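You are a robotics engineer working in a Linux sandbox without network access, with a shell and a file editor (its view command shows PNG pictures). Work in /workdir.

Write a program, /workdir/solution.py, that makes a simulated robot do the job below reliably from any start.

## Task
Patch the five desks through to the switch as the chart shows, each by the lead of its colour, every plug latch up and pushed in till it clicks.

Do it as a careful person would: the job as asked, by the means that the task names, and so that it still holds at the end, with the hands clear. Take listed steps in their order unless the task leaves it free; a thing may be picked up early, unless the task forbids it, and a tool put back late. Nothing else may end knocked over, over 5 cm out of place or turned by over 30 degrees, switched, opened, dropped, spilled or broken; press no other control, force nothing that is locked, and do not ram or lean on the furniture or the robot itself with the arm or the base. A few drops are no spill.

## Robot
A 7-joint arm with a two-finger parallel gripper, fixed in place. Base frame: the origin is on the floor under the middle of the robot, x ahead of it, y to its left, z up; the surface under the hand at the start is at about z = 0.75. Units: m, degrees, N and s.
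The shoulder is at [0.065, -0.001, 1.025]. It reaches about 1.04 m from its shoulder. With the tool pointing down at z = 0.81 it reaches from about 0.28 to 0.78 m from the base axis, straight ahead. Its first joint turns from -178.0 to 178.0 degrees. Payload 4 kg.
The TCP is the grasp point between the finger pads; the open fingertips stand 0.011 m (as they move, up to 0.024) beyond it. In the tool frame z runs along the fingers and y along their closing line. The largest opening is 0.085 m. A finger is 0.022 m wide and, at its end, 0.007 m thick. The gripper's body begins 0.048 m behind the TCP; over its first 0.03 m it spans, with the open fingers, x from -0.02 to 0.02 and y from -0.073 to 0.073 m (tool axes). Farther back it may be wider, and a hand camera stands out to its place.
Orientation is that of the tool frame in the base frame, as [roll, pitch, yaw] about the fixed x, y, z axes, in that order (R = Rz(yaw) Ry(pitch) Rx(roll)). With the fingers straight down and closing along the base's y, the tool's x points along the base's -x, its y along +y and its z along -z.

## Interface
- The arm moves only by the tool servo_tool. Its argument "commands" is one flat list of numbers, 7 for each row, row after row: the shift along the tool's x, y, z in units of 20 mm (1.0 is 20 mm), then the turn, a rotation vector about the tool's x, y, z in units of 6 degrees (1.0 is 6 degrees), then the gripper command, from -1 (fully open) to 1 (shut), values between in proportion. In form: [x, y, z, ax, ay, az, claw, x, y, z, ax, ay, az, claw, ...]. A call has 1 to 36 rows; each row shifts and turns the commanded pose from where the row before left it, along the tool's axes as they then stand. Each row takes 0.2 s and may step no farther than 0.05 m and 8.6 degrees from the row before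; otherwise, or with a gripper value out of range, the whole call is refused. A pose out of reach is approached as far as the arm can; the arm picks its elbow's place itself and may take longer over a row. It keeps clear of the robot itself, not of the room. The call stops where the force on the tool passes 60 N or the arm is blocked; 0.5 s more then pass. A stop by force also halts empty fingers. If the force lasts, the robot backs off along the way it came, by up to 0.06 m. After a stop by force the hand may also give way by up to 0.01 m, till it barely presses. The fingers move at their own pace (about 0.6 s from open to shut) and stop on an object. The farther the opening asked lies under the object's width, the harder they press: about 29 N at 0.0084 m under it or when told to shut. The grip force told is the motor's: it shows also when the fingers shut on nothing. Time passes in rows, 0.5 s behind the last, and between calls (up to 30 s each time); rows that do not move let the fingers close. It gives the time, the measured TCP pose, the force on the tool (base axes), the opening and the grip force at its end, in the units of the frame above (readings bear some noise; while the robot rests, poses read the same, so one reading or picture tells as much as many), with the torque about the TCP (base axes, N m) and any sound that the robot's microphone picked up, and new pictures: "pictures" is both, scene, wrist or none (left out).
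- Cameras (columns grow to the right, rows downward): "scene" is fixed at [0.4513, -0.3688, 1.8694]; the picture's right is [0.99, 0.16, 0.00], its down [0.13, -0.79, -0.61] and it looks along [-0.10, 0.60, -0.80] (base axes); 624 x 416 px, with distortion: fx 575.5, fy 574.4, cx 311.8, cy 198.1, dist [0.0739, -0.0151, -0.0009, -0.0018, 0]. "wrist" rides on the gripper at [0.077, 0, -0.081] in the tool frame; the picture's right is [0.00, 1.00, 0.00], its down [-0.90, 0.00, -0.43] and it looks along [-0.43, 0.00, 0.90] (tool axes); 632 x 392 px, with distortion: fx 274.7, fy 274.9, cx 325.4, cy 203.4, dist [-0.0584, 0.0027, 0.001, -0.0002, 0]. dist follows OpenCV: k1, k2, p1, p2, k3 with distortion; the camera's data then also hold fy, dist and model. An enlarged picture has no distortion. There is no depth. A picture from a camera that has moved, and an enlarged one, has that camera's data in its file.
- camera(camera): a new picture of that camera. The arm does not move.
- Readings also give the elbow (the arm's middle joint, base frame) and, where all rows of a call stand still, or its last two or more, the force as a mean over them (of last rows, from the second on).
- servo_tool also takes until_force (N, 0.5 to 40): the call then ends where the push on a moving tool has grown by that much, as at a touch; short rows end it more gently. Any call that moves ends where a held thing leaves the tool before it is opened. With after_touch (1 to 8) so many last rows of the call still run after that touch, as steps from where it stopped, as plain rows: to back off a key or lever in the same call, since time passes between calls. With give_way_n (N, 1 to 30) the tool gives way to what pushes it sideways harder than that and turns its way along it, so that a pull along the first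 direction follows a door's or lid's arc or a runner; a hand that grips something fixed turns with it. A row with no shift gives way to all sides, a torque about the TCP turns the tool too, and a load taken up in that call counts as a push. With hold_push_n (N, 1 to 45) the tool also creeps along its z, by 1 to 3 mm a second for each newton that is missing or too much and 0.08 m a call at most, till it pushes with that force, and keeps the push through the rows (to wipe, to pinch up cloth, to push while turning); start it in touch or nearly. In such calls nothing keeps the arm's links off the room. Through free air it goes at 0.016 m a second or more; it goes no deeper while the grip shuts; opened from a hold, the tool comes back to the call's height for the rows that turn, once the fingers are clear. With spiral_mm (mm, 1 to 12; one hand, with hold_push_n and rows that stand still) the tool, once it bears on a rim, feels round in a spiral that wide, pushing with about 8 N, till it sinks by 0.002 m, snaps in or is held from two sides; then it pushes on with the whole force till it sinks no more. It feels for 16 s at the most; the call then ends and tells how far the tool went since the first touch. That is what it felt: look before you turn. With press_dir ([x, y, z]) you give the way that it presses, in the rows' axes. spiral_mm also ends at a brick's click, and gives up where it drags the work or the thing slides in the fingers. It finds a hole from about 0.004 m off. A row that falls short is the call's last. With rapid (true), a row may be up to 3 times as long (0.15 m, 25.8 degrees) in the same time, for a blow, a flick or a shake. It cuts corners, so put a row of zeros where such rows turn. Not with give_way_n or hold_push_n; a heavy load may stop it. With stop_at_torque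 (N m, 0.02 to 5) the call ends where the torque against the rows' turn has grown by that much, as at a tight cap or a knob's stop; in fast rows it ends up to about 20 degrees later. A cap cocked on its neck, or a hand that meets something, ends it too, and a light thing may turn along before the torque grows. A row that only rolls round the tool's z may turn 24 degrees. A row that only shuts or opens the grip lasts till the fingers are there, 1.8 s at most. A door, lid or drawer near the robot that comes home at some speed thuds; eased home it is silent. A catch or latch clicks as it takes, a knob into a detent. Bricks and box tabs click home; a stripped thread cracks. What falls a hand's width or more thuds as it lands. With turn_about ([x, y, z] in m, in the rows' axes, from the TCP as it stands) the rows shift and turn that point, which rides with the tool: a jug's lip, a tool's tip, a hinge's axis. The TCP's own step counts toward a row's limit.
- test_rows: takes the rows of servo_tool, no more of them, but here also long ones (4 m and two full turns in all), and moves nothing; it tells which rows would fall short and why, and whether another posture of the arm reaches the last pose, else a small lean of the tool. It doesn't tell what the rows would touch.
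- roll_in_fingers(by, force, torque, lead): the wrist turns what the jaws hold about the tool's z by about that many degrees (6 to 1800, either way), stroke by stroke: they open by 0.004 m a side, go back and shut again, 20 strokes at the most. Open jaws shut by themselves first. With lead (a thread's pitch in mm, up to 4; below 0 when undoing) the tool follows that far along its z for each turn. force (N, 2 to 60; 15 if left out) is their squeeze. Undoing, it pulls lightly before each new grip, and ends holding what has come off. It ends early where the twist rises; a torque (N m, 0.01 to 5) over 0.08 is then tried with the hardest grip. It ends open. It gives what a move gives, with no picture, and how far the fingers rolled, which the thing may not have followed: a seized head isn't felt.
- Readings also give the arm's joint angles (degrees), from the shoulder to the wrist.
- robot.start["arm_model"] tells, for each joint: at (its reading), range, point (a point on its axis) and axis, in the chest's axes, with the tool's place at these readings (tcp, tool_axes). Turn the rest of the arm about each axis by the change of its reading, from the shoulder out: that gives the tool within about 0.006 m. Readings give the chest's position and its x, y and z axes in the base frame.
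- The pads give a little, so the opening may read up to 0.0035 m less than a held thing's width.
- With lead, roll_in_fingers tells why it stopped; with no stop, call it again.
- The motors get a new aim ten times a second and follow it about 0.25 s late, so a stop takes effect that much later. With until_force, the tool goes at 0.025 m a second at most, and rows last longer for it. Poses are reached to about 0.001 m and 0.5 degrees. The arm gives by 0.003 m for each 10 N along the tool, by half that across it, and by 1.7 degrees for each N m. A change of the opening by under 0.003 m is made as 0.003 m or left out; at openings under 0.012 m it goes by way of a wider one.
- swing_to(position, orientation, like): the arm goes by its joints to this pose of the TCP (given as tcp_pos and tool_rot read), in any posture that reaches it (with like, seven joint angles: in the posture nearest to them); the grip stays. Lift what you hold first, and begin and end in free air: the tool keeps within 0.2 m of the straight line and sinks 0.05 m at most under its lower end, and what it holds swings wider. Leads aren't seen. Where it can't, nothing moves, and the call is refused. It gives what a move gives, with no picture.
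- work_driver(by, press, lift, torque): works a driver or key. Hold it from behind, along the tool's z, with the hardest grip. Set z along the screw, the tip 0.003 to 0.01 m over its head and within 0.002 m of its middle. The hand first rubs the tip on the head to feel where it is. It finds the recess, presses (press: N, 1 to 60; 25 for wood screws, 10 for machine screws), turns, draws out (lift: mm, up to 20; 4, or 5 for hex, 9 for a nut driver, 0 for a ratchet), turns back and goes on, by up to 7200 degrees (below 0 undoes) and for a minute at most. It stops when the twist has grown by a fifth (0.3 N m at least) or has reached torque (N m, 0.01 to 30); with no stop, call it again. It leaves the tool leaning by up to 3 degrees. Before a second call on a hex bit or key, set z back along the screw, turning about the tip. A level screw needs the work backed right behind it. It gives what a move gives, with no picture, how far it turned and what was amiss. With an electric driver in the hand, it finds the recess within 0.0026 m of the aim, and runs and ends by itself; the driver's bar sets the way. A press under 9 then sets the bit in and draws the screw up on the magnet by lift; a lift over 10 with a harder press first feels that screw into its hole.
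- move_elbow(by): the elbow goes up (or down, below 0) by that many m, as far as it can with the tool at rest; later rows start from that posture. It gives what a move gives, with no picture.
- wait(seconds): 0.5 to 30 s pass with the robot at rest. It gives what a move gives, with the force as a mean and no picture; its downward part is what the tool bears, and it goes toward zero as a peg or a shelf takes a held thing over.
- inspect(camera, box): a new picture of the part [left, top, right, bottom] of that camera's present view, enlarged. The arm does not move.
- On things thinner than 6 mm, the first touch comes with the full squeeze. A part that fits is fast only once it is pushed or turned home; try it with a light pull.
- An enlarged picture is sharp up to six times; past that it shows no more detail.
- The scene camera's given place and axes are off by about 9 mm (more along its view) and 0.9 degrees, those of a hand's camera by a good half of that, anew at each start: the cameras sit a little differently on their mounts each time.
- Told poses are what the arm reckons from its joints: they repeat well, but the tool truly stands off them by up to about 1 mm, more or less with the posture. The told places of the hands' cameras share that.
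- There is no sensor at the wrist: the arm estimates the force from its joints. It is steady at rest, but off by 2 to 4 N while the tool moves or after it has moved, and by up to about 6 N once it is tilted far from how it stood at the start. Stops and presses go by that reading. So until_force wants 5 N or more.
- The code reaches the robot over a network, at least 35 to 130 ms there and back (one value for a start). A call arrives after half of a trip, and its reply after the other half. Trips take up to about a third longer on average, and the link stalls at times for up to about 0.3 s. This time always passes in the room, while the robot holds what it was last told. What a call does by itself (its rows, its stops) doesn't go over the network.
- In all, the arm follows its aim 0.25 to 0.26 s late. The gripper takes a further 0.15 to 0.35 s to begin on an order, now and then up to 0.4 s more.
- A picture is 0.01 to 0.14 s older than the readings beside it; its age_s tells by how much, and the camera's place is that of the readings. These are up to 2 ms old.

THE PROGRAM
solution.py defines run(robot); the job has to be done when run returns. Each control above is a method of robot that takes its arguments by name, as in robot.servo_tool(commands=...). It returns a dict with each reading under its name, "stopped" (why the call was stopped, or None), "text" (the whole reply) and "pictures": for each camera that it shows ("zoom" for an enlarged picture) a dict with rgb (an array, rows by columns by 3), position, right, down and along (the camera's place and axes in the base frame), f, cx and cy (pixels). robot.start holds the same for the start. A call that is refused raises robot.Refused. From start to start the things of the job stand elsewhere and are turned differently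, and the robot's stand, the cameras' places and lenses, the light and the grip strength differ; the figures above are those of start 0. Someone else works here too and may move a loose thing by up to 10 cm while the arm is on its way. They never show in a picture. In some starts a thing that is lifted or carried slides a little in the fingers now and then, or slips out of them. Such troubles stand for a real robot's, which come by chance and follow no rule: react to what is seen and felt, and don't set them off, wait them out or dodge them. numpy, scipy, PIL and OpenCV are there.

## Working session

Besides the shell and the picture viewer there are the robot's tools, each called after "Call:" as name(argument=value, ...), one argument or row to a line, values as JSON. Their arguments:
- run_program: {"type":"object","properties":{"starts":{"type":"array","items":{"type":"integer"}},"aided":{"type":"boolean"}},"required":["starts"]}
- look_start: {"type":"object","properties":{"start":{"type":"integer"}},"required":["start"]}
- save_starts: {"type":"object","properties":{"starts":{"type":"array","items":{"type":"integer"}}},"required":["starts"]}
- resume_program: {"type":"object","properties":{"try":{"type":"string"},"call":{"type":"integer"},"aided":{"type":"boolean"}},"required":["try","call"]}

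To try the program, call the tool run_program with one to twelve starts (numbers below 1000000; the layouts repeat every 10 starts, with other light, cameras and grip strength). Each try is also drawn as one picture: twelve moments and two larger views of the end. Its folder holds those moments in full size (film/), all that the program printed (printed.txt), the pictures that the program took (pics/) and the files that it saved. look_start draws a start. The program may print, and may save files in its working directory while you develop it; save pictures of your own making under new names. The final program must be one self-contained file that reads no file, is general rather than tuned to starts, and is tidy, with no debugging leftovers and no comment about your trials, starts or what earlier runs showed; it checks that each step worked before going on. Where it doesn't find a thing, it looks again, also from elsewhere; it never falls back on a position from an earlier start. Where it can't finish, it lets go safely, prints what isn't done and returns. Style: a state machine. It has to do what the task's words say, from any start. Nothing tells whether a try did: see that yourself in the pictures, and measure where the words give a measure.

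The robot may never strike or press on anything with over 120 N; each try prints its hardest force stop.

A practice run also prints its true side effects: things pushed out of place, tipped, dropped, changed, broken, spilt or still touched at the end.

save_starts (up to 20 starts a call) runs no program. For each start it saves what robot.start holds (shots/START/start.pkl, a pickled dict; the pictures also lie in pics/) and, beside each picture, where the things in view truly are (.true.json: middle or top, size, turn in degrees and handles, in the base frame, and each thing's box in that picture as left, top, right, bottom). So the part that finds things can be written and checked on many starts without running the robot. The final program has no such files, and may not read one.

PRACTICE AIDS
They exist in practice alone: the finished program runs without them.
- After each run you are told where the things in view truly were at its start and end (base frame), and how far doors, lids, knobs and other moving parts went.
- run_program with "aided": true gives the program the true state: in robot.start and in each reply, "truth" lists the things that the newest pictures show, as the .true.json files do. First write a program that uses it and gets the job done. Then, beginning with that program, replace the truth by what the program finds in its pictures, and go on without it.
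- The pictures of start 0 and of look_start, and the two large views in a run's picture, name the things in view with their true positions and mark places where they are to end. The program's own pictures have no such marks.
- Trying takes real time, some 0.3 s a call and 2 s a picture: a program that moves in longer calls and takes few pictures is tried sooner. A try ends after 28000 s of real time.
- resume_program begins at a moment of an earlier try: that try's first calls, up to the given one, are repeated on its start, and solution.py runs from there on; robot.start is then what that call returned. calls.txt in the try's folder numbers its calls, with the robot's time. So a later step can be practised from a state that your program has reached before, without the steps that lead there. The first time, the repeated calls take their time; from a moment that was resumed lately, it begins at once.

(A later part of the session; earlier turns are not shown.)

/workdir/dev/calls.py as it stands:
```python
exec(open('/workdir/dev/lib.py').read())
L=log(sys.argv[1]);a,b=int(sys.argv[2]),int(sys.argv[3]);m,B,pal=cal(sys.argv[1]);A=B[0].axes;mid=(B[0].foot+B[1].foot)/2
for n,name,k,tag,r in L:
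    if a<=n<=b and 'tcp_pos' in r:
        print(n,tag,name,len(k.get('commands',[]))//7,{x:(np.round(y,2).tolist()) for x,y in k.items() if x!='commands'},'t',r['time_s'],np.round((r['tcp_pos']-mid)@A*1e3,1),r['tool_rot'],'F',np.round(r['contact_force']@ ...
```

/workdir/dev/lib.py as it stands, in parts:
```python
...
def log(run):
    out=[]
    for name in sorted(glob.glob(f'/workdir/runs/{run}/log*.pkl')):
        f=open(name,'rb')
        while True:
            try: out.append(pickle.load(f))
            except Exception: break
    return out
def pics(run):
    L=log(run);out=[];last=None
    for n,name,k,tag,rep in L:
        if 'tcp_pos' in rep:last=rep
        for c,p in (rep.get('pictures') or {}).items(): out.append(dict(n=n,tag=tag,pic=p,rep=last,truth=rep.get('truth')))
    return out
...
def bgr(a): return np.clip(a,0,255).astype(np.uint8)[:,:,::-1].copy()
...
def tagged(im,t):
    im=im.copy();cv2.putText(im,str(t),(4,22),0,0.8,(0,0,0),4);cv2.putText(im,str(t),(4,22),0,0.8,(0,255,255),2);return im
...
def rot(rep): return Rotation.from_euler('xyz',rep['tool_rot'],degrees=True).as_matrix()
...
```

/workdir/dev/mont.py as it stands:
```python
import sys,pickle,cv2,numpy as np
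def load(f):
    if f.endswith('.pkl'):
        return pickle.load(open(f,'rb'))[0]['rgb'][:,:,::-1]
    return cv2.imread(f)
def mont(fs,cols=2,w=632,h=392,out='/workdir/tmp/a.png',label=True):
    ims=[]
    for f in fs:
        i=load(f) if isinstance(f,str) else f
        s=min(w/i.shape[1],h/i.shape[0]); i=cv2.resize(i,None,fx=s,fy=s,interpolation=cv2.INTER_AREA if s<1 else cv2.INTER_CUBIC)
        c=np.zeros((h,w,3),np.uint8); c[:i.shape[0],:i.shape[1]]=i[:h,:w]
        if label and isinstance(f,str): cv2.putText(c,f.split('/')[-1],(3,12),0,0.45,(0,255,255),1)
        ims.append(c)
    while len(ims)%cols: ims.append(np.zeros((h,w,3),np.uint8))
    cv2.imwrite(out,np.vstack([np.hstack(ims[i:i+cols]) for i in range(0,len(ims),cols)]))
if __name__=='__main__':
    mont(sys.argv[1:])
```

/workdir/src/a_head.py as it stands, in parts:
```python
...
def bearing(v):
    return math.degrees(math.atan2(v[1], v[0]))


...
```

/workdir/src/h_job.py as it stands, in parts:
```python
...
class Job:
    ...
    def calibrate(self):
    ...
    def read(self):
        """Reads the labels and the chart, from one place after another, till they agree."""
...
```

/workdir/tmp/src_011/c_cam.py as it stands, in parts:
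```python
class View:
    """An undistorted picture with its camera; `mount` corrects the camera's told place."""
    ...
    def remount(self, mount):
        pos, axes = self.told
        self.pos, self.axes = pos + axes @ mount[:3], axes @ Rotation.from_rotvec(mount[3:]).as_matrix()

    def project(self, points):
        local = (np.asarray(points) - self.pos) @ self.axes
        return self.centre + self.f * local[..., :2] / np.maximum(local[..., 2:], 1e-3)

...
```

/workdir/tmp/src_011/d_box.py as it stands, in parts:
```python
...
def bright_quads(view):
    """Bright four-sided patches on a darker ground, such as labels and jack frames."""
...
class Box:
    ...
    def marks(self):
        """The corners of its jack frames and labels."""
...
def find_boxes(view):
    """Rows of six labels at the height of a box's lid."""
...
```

View /workdir/tmp/b.png

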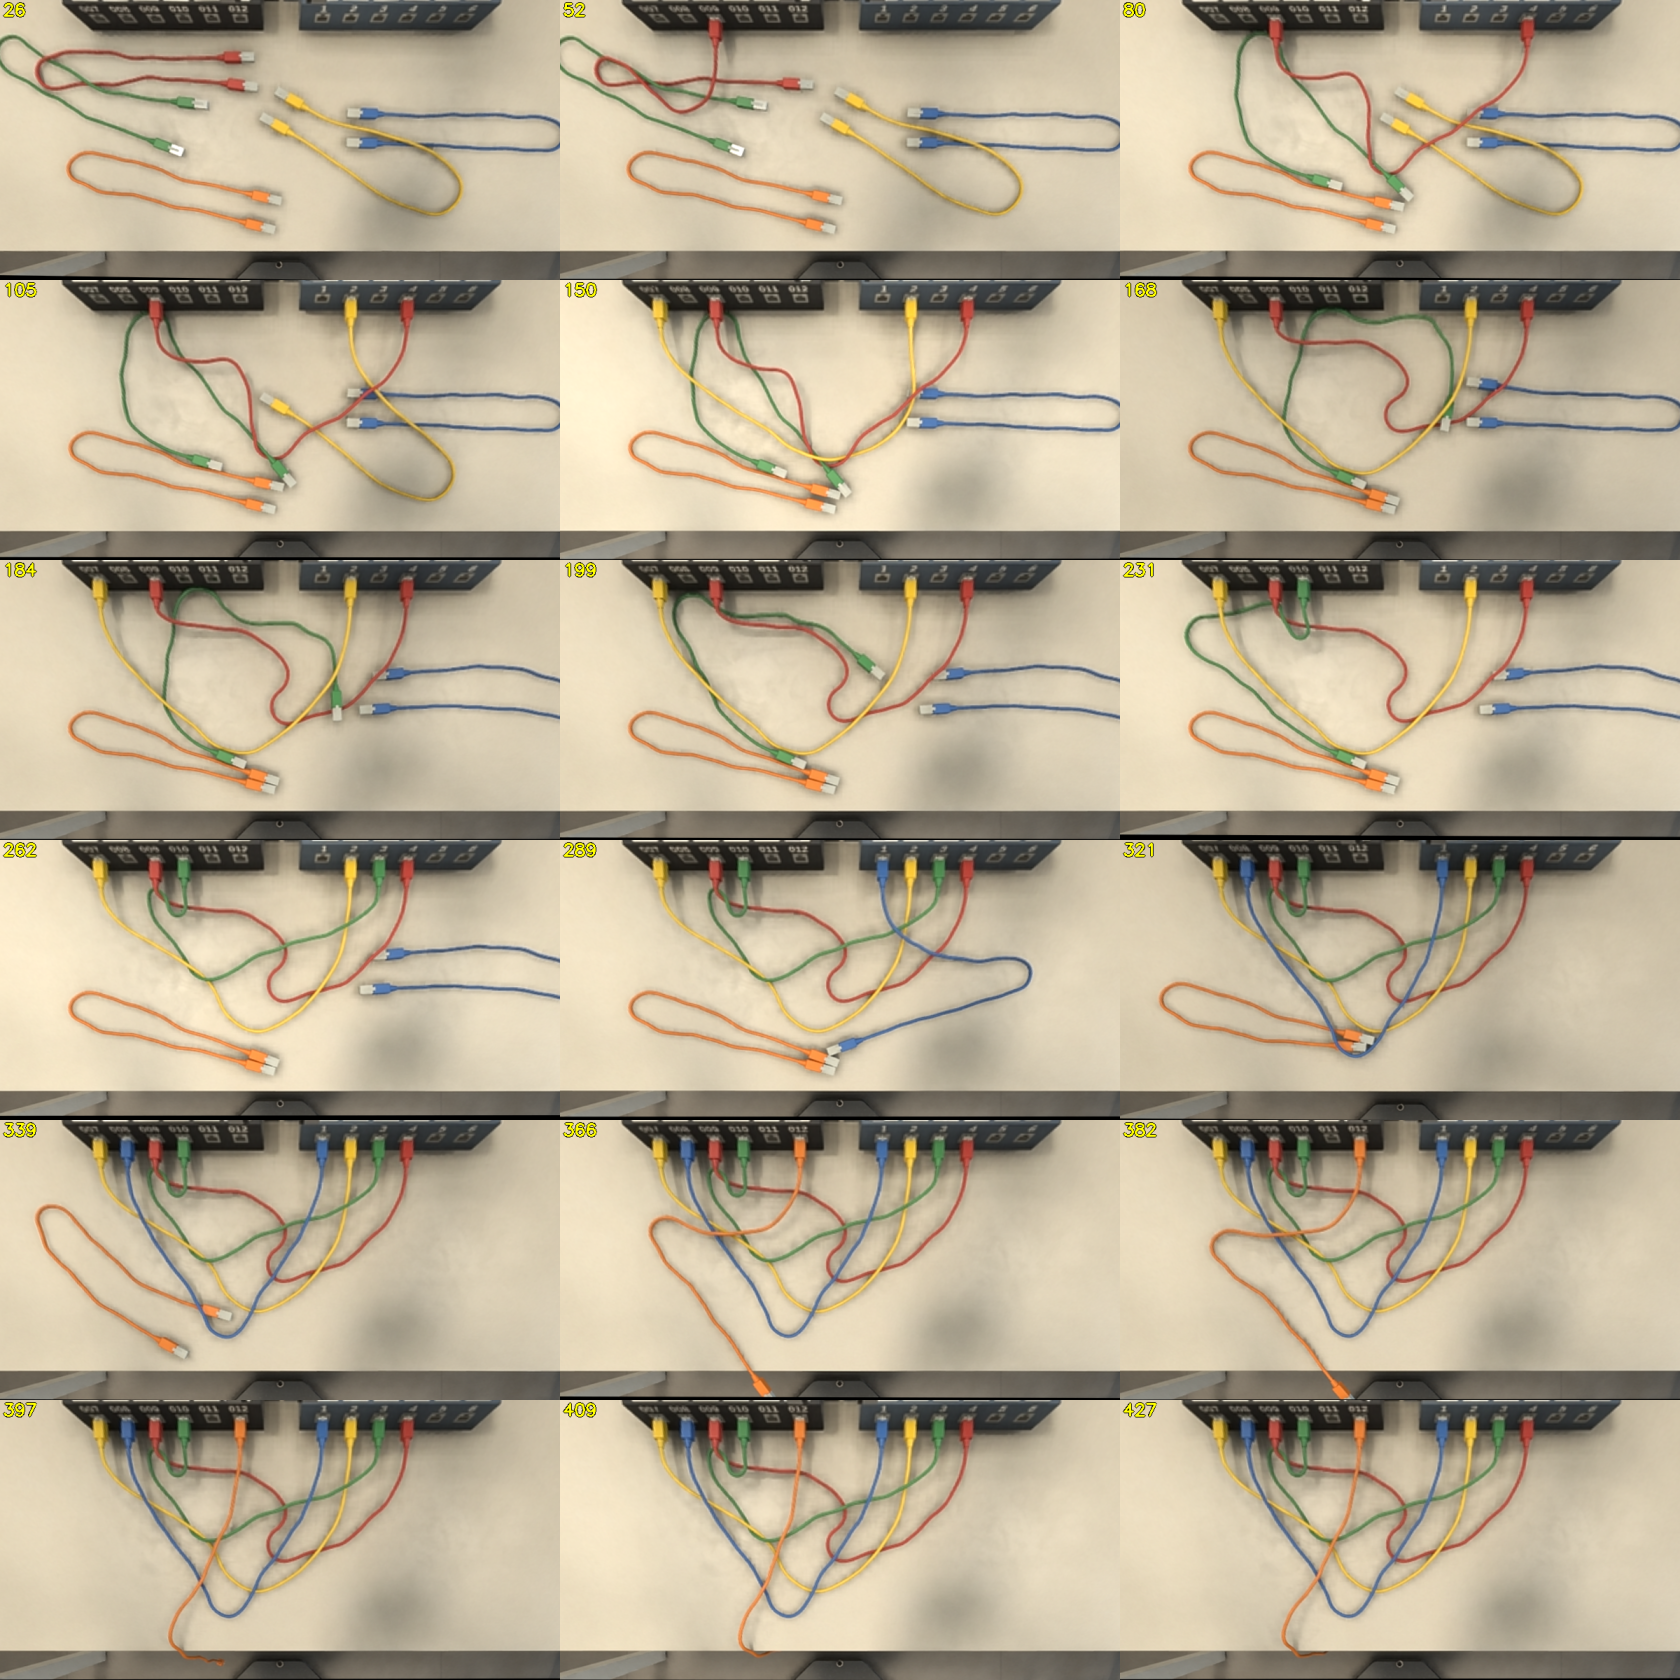

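View /workdir/tmp/a.png

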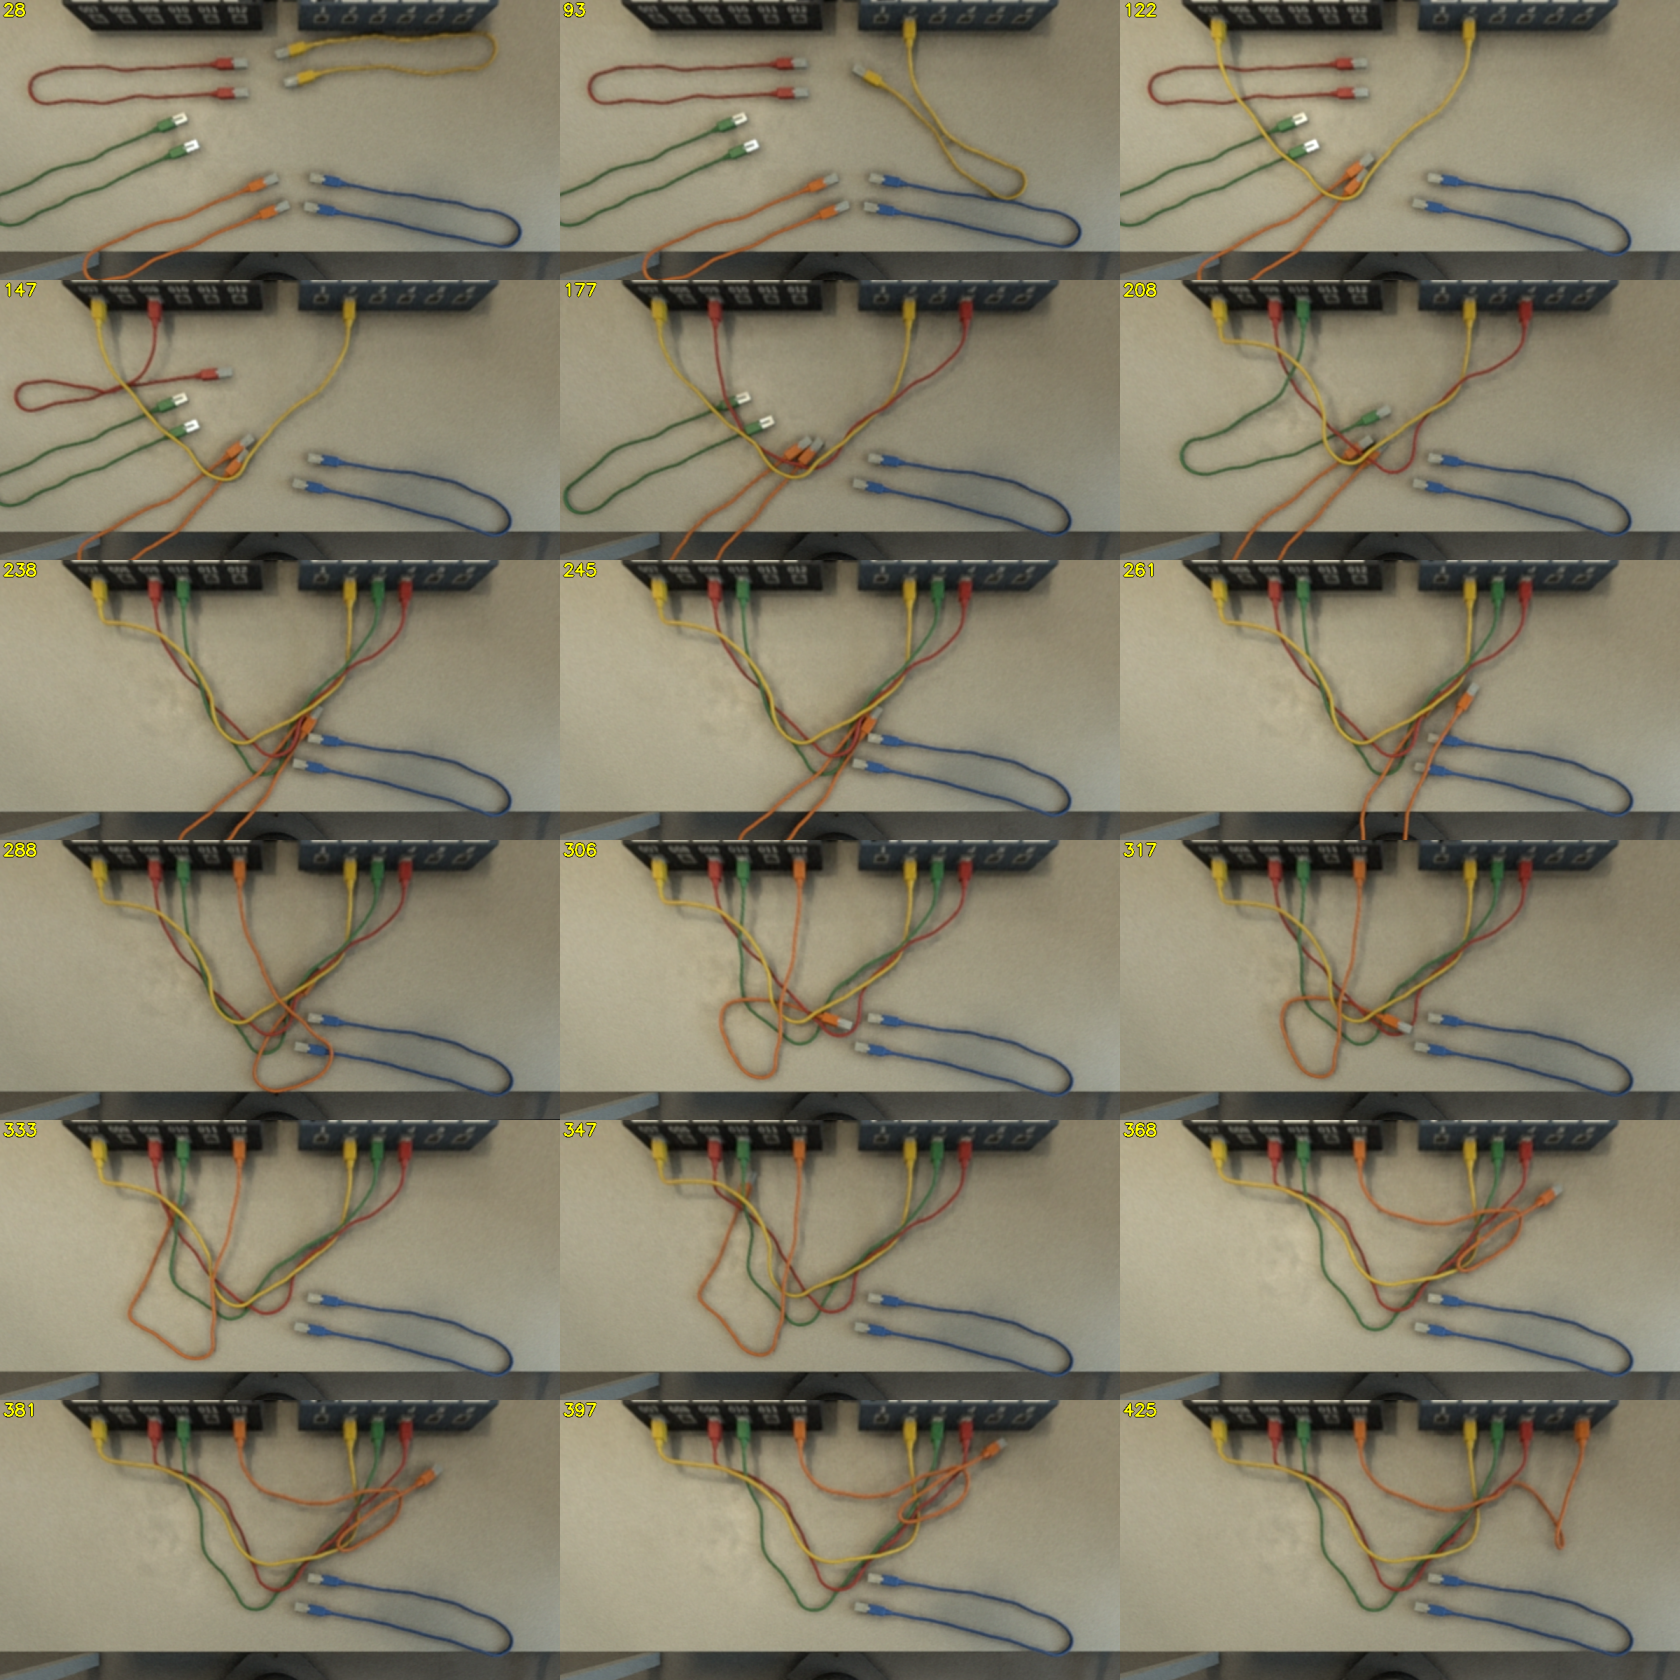

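```bash
cd /workdir && cat > dev/c9.py <<'E'
exec(open('/workdir/dev/lib.py').read())
run=sys.argv[1];P=pics(run)
for p in P[:9]: print(p['n'],p['tag'],p['rep'].get('joint angles'),p['rep']['tcp_pos'],p['rep']['tool_rot'],p['pic'].get('age_s'),round(p['pic']['f']))
B=[]
for p in P:
    if p['tag']!='SURVEY':break
    for b in find_boxes(View(p['pic'],np.zeros(6))):
        if all(np.linalg.norm(b.foot-o.foot)>0.1 for o in B):B.append(b)
B.sort(key=lambda b:-bearing(b.foot));m=np.zeros(6);V=[]
C=[p for p in P if p['tag']=='CALIBRATE'][:6]
for p in C:
    v=View(p['pic'],m);V.append((v,bright_quads(v)));m,B,c,miss=calibrate(V,B,m);print(p['n'],m*1e3,c,round(miss,2),[(b.foot*1e3,round(b.heading,2)) for b in B])
ims=[]
for (v,q),p in zip(V,C):
    v.remount(m);im=bgr(v.rgb)
    for b in B:
        for k in b.marks(): cv2.polylines(im,[(v.project(k)*16).astype(np.int32)],True,(0,0,255),1,cv2.LINE_AA,4)
    ims.append(tagged(im,p['n']))
mont(ims,2)
E
python3 dev/c9.py 012_start9; python3 dev/calls.py 012_start9 1 16 | cut -c1-200
```

```text
4 SURVEY [-14.1, 21.9, -42.8, 81.1, -161.7, -68.4, -13.9] [0.554, 0.1307, 1.0796] [-180.0, 14.8, -164.6] 0.041 238
6 CALIBRATE [12.4, 28.9, -25.8, 94.0, -141.6, -43.8, -57.0] [0.5872, 0.227, 0.9598] [-179.7, 25.1, -179.2] 0.021 613
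8 CALIBRATE [14.1, 60.5, -47.1, 26.6, -139.6, -100.3, 46.7] [0.6689, 0.2554, 0.9863] [179.9, -0.1, -99.8] 0.019 358
10 CALIBRATE [17.7, 55.0, -27.0, 29.7, -152.9, -98.6, -95.1] [0.663, 0.2376, 1.0058] [-179.8, 5.0, 115.0] 0.034 415
12 CALIBRATE [-20.8, 47.4, -33.0, 51.4, -156.3, -86.7, -94.0] [0.6569, -0.0852, 0.9868] [-179.9, 0.0, 90.5] 0.044 358
14 CALIBRATE [-47.6, 27.6, -53.3, 110.8, -131.1, -28.2, -37.6] [0.5817, -0.0638, 0.9544] [-180.0, 30.2, 178.0] 0.021 627
16 CALIBRATE [-30.0, 55.4, -68.5, 50.2, -132.7, -94.0, 41.4] [0.6633, -0.0676, 1.0064] [179.8, 4.9, -122.2] 0.045 443
18 SURVEY [-38.6, 26.7, -67.1, 86.0, -144.0, -61.2, -27.9] [0.5988, 0.0459, 1.0902] [179.9, 24.9, -175.3] 0.029 238
20 CALIBRATE [-1.9, 37.0, -49.6, 90.8, -125.4, -52.8, -63.8] [0.6041, 0.2288, 0.96] [-179.8, 25.0, -176.7] 0.044 624
6 [-0.03  5.13 -3.96 -7.51  2.71  3.39] [12, 0] 0.24 [(array([665.42, 236.37, 749.91]), 0.08), (array([658.04, -65.16, 749.91]), 0.38)]
8 [-0.53  4.99 -4.42 -7.75  0.5   5.93] [18, 0] 0.27 [(array([665.26, 235.42, 749.91]), -0.19), (array([658.04, -65.16, 749.91]), 0.38)]
10 [  5.93   5.47  -5.62  -4.24 -26.45  27.07] [24, 0] 0.68 [(array([663.94, 235.1 , 750.45]), -2.05), (array([658.04, -65.16, 750.45]), 0.38)]
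12 [  5.62   5.42  -5.79  -4.59 -25.17  26.33] [24, 6] 0.54 [(array([663.96, 235.11, 750.45]), -1.98), (array([664.4 , -66.15, 750.45]), -2.0)]
14 [  7.24   3.29  -5.97 -10.15 -31.84  26.43] [24, 18] 0.47 [(array([663.52, 234.83, 750.25]), -2.09), (array([664.44, -64.86, 750.25]), -2.22)]
16 [  5.14   1.92  -5.88 -16.01 -22.4   19.79] [24, 24] 0.93 [(array([663.88, 234.95, 750.22]), -1.49), (array([665.02, -65.18, 750.22]), -1.52)]Traceback (most recent call last):
  File "/workdir/dev/calls.py", line 2, in <module>
    L=log(sys.argv[1]);a,b=int(sys.argv[2]),int(sys.argv[3]);m,B,pal=cal(sys.argv[1]);A=B[0].axes;mid=(B[0].foot+B[1].foot)/2
                                                                     ~~~^^^^^^^^^^^^^
  File "<string>", line 37, in cal
FileNotFoundError: [Errno 2] No such file or directory: '/workdir/runs/012_start9/cal.pkl'
```

View /workdir/tmp/a.png

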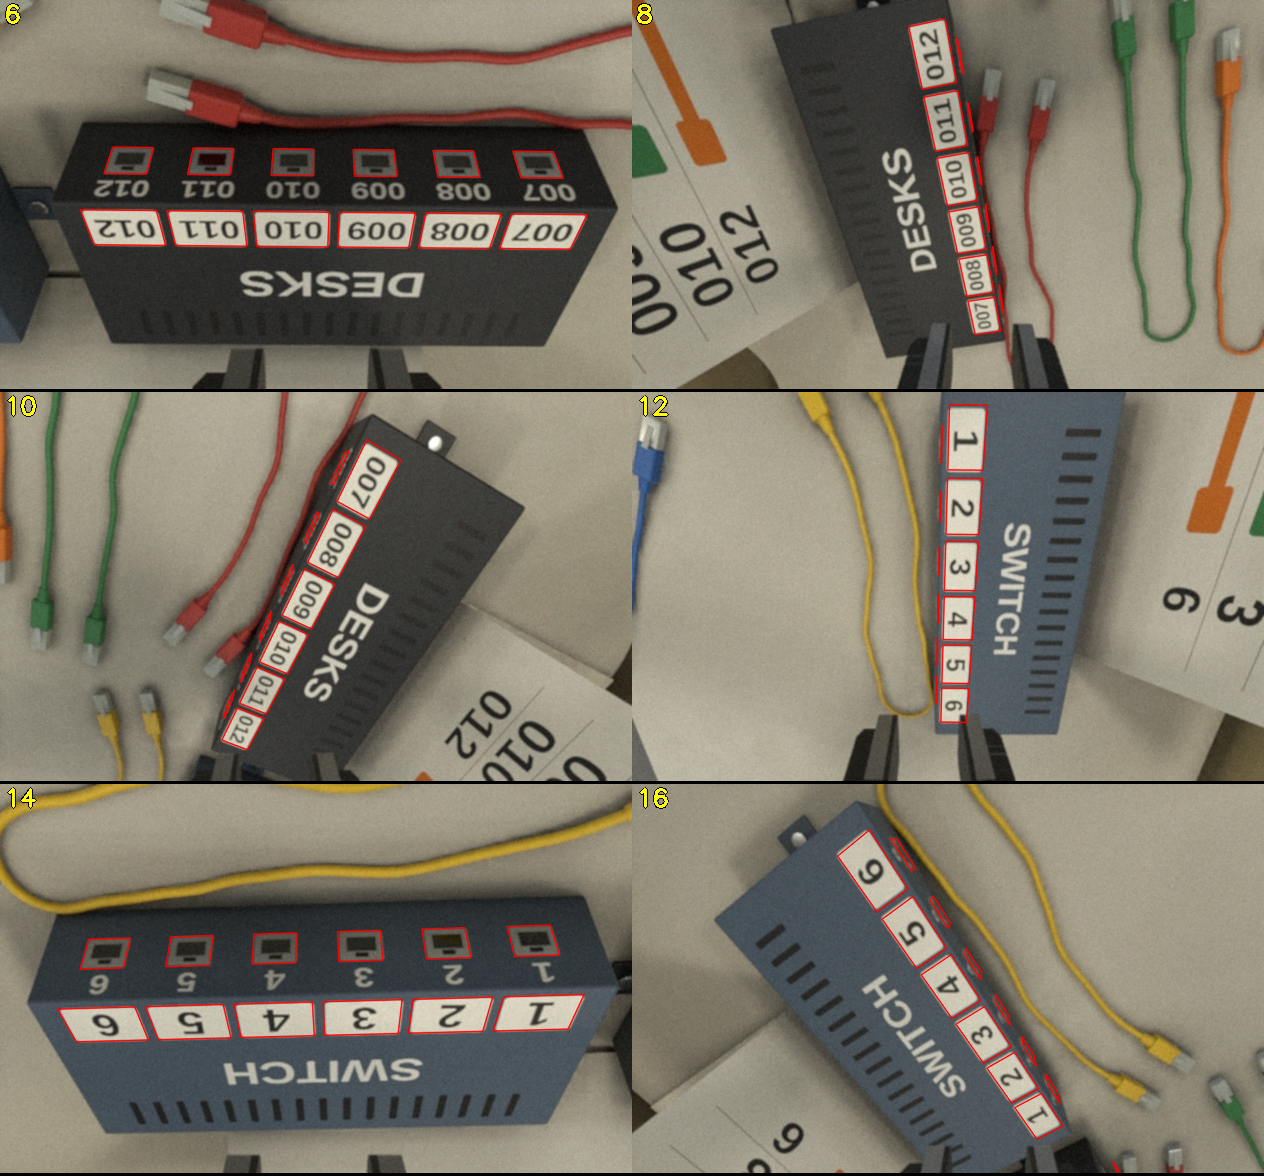

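```bash
cd /workdir && cat > dev/c9b.py <<'E'
exec(open('/workdir/dev/lib.py').read())
for run in sys.argv[1:]:
    L=log(run);last=None;ref=None
    print(run)
    for n,name,k,tag,rep in L[:24]:
        if 'tcp_pos' in rep: last=rep;lk=k
        for c,p in (rep.get('pictures') or {}).items():
            v=View(p,np.zeros(6));R=rot(last);off=R.T@(v.pos-last['tcp_pos']);tr=R.T@v.axes
            if ref is None: ref=tr
            print(n,tag,len(lk.get('commands',[]))//7,'off',off*1e3,Rotation.from_matrix(ref.T@tr).as_rotvec(degrees=True),'age',p.get('age_s'),'f',round(p['f'],1),round(p['cx'],1),round(p['cy'],1),p['rgb'].shape,k.get('box'),last['time_s'],rep.get('time_s'))
E
python3 dev/c9b.py 012_start9 007_start9 012_start0 | cut -c1-200
```

```text
012_start9
4 SURVEY 5 off [ 77.83   0.59 -82.42] [0. 0. 0.] age 0.041 f 237.7 327.2 203.8 (389, 632, 3) [0, 0, 632, 392] 17.9 None
6 CALIBRATE 6 off [ 77.89   0.14 -82.2 ] [-0.06  0.03  0.04] age 0.021 f 613.2 316.6 293.0 (389, 632, 3) [188, 76, 462, 246] 19.8 None
8 CALIBRATE 14 off [ 77.88   0.72 -82.06] [ 0.04 -0.02  0.01] age 0.019 f 358.2 350.6 291.2 (389, 632, 3) [81, 0, 525, 275] 23.5 None
10 CALIBRATE 22 off [ 77.78   0.67 -81.99] [-0.11 -0.02  0.03] age 0.034 f 414.9 275.5 324.3 (389, 632, 3) [155, 5, 542, 245] 28.7 None
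12 CALIBRATE 11 off [ 77.9    0.64 -82.2 ] [-0.11  0.03  0.08] age 0.044 f 358.2 296.7 290.1 (389, 632, 3) [115, 0, 560, 276] 31.7 None
14 CALIBRATE 15 off [ 77.81   0.31 -81.96] [-0.01 -0.    0.05] age 0.021 f 627.1 314.2 313.9 (389, 632, 3) [192, 70, 460, 236] 35.5 None
16 CALIBRATE 11 off [ 77.74   0.63 -82.14] [ 0.03 -0.06  0.07] age 0.045 f 443.0 357.4 321.9 (389, 632, 3) [120, 17, 485, 244] 38.5 None
18 SURVEY 10 off [ 78.07   0.48 -82.21] [-0.03 -0.    0.05] age 0.029 f 237.7 327.2 203.8 (389, 632, 3) [0, 0, 632, 392] 41.3 None
20 CALIBRATE 8 off [ 77.97   0.58 -82.26] [-0.01  0.01  0.07] age 0.044 f 623.5 321.6 309.8 (389, 632, 3) [188, 71, 458, 238] 43.6 None
22 CALIBRATE 14 off [ 77.77   0.56 -81.97] [ 0.05 -0.02  0.02] age 0.035 f 355.8 345.8 289.2 (389, 632, 3) [82, 0, 530, 277] 47.2 None
24 CALIBRATE 22 off [ 77.99   0.5  -82.26] [-0.14 -0.05  0.01] age 0.028 f 429.6 276.2 323.8 (389, 632, 3) [160, 11, 535, 244] 52.5 None
007_start9
4  5 off [ 77.94   0.31 -82.17] [ 0. -0. -0.] age 0.03 f 237.7 327.2 203.8 (389, 632, 3) [0, 0, 632, 392] 4.4 None
6  6 off [ 77.77   0.59 -82.07] [-0.02 -0.04 -0.06] age 0.033 f 615.2 309.5 294.5 (389, 632, 3) [191, 76, 465, 245] 6.3 None
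8  9 off [ 77.84   0.51 -82.09] [-0.02 -0.04 -0.03] age 0.021 f 494.0 268.9 312.5 (389, 632, 3) [183, 39, 515, 245] 8.9 None
10  10 off [ 77.84   0.61 -82.1 ] [-0.04 -0.03 -0.09] age 0.035 f 467.5 273.8 304.2 (389, 632, 3) [173, 35, 522, 252] 11.7 None
12  9 off [ 77.94   0.66 -82.27] [ 0.06 -0.11 -0.01] age 0.033 f 644.2 303.1 297.6 (389, 632, 3) [200, 80, 461, 242] 14.3 None
14  8 off [ 77.94   0.54 -82.12] [-0.01  0.01 -0.06] age 0.017 f 621.1 287.8 323.8 (389, 632, 3) [203, 65, 471, 232] 18.0 None
16  10 off [ 78.11   0.46 -82.24] [0.05 0.07 0.01] age 0.021 f 614.2 297.6 320.0 (389, 632, 3) [197, 65, 469, 234] 20.8 None
18  9 off [ 77.89   0.31 -82.22] [ 0.06 -0.06 -0.  ] age 0.015 f 636.5 311.9 294.0 (389, 632, 3) [195, 80, 459, 244] 25.6 None
20  9 off [ 77.79   0.38 -82.32] [ 0.06  0.06 -0.03] age 0.023 f 557.6 323.2 286.9 (389, 632, 3) [172, 67, 472, 253] 29.0 None
22  8 off [ 77.7    0.45 -82.2 ] [ 0.05 -0.04 -0.  ] age 0.023 f 237.7 327.2 203.8 (389, 632, 3) [0, 0, 632, 392] 31.2 None
23  8 off [ 77.7    0.45 -82.1 ] [ 0.05 -0.04 -0.  ] age 0.026 f 419.1 543.5 312.5 (389, 632, 3) [13, 23, 379, 250] 31.2 None
24  8 off [ 77.7    0.45 -82.1 ] [ 0.05 -0.04 -0.  ] age 0.029 f 422.6 99.4 313.7 (389, 632, 3) [265, 23, 630, 249] 31.2 None
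012_start0
4 SURVEY 5 off [ 77.87   0.69 -82.18] [ 0. -0. -0.] age 0.025 f 237.7 327.2 203.8 (389, 632, 3) [0, 0, 632, 392] 15.2 None
6 SURVEY 9 off [ 78.13   0.58 -82.11] [-0.02 -0.02 -0.08] age 0.042 f 237.7 327.2 203.8 (389, 632, 3) [0, 0, 632, 392] 17.8 None
8 SURVEY 15 off [ 78.02   0.88 -82.16] [ 0.02 -0.01 -0.07] age 0.038 f 237.7 327.2 203.8 (389, 632, 3) [0, 0, 632, 392] 21.6 None
10 CALIBRATE 8 off [ 78.15   0.84 -82.39] [ 0.03 -0.01 -0.05] age 0.045 f 613.2 319.0 293.0 (389, 632, 3) [187, 76, 461, 246] 23.9 None
12 CALIBRATE 14 off [ 77.86   0.16 -82.17] [ 0.05 -0.07 -0.01] age 0.032 f 355.3 350.4 289.2 (389, 632, 3) [79, 0, 527, 277] 27.6 None
14 CALIBRATE 22 off [ 78.01   0.75 -81.96] [ 0.05 -0.1  -0.06] age 0.038 f 425.9 284.6 308.2 (389, 632, 3) [153, 18, 533, 254] 33.0 None
16 CALIBRATE 11 off [ 77.78   0.56 -81.9 ] [ 0.12 -0.05 -0.12] age 0.043 f 365.3 297.3 295.3 (389, 632, 3) [118, 0, 556, 271] 36.1 None
18 CALIBRATE 15 off [ 77.9    0.59 -82.16] [ 0.09 -0.04  0.03] age 0.049 f 628.9 327.6 285.9 (389, 632, 3) [187, 82, 454, 248] 39.9 None
20 CALIBRATE 11 off [ 77.73   0.31 -82.08] [ 0.06  0.01 -0.04] age 0.037 f 441.6 364.4 306.9 (389, 632, 3) [115, 25, 482, 253] 43.0 None
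22 READ 11 off [ 77.92   0.55 -82.17] [ 0.06 -0.06 -0.06] age 0.039 f 237.7 327.2 203.8 (389, 632, 3) [0, 0, 632, 392] 46.0 None
24 READ 9 off [ 77.8    0.46 -81.98] [ 0.09 -0.08  0.02] age 0.048 f 555.9 326.4 303.6 (389, 632, 3) [170, 59, 471, 245] 48.8 None
```

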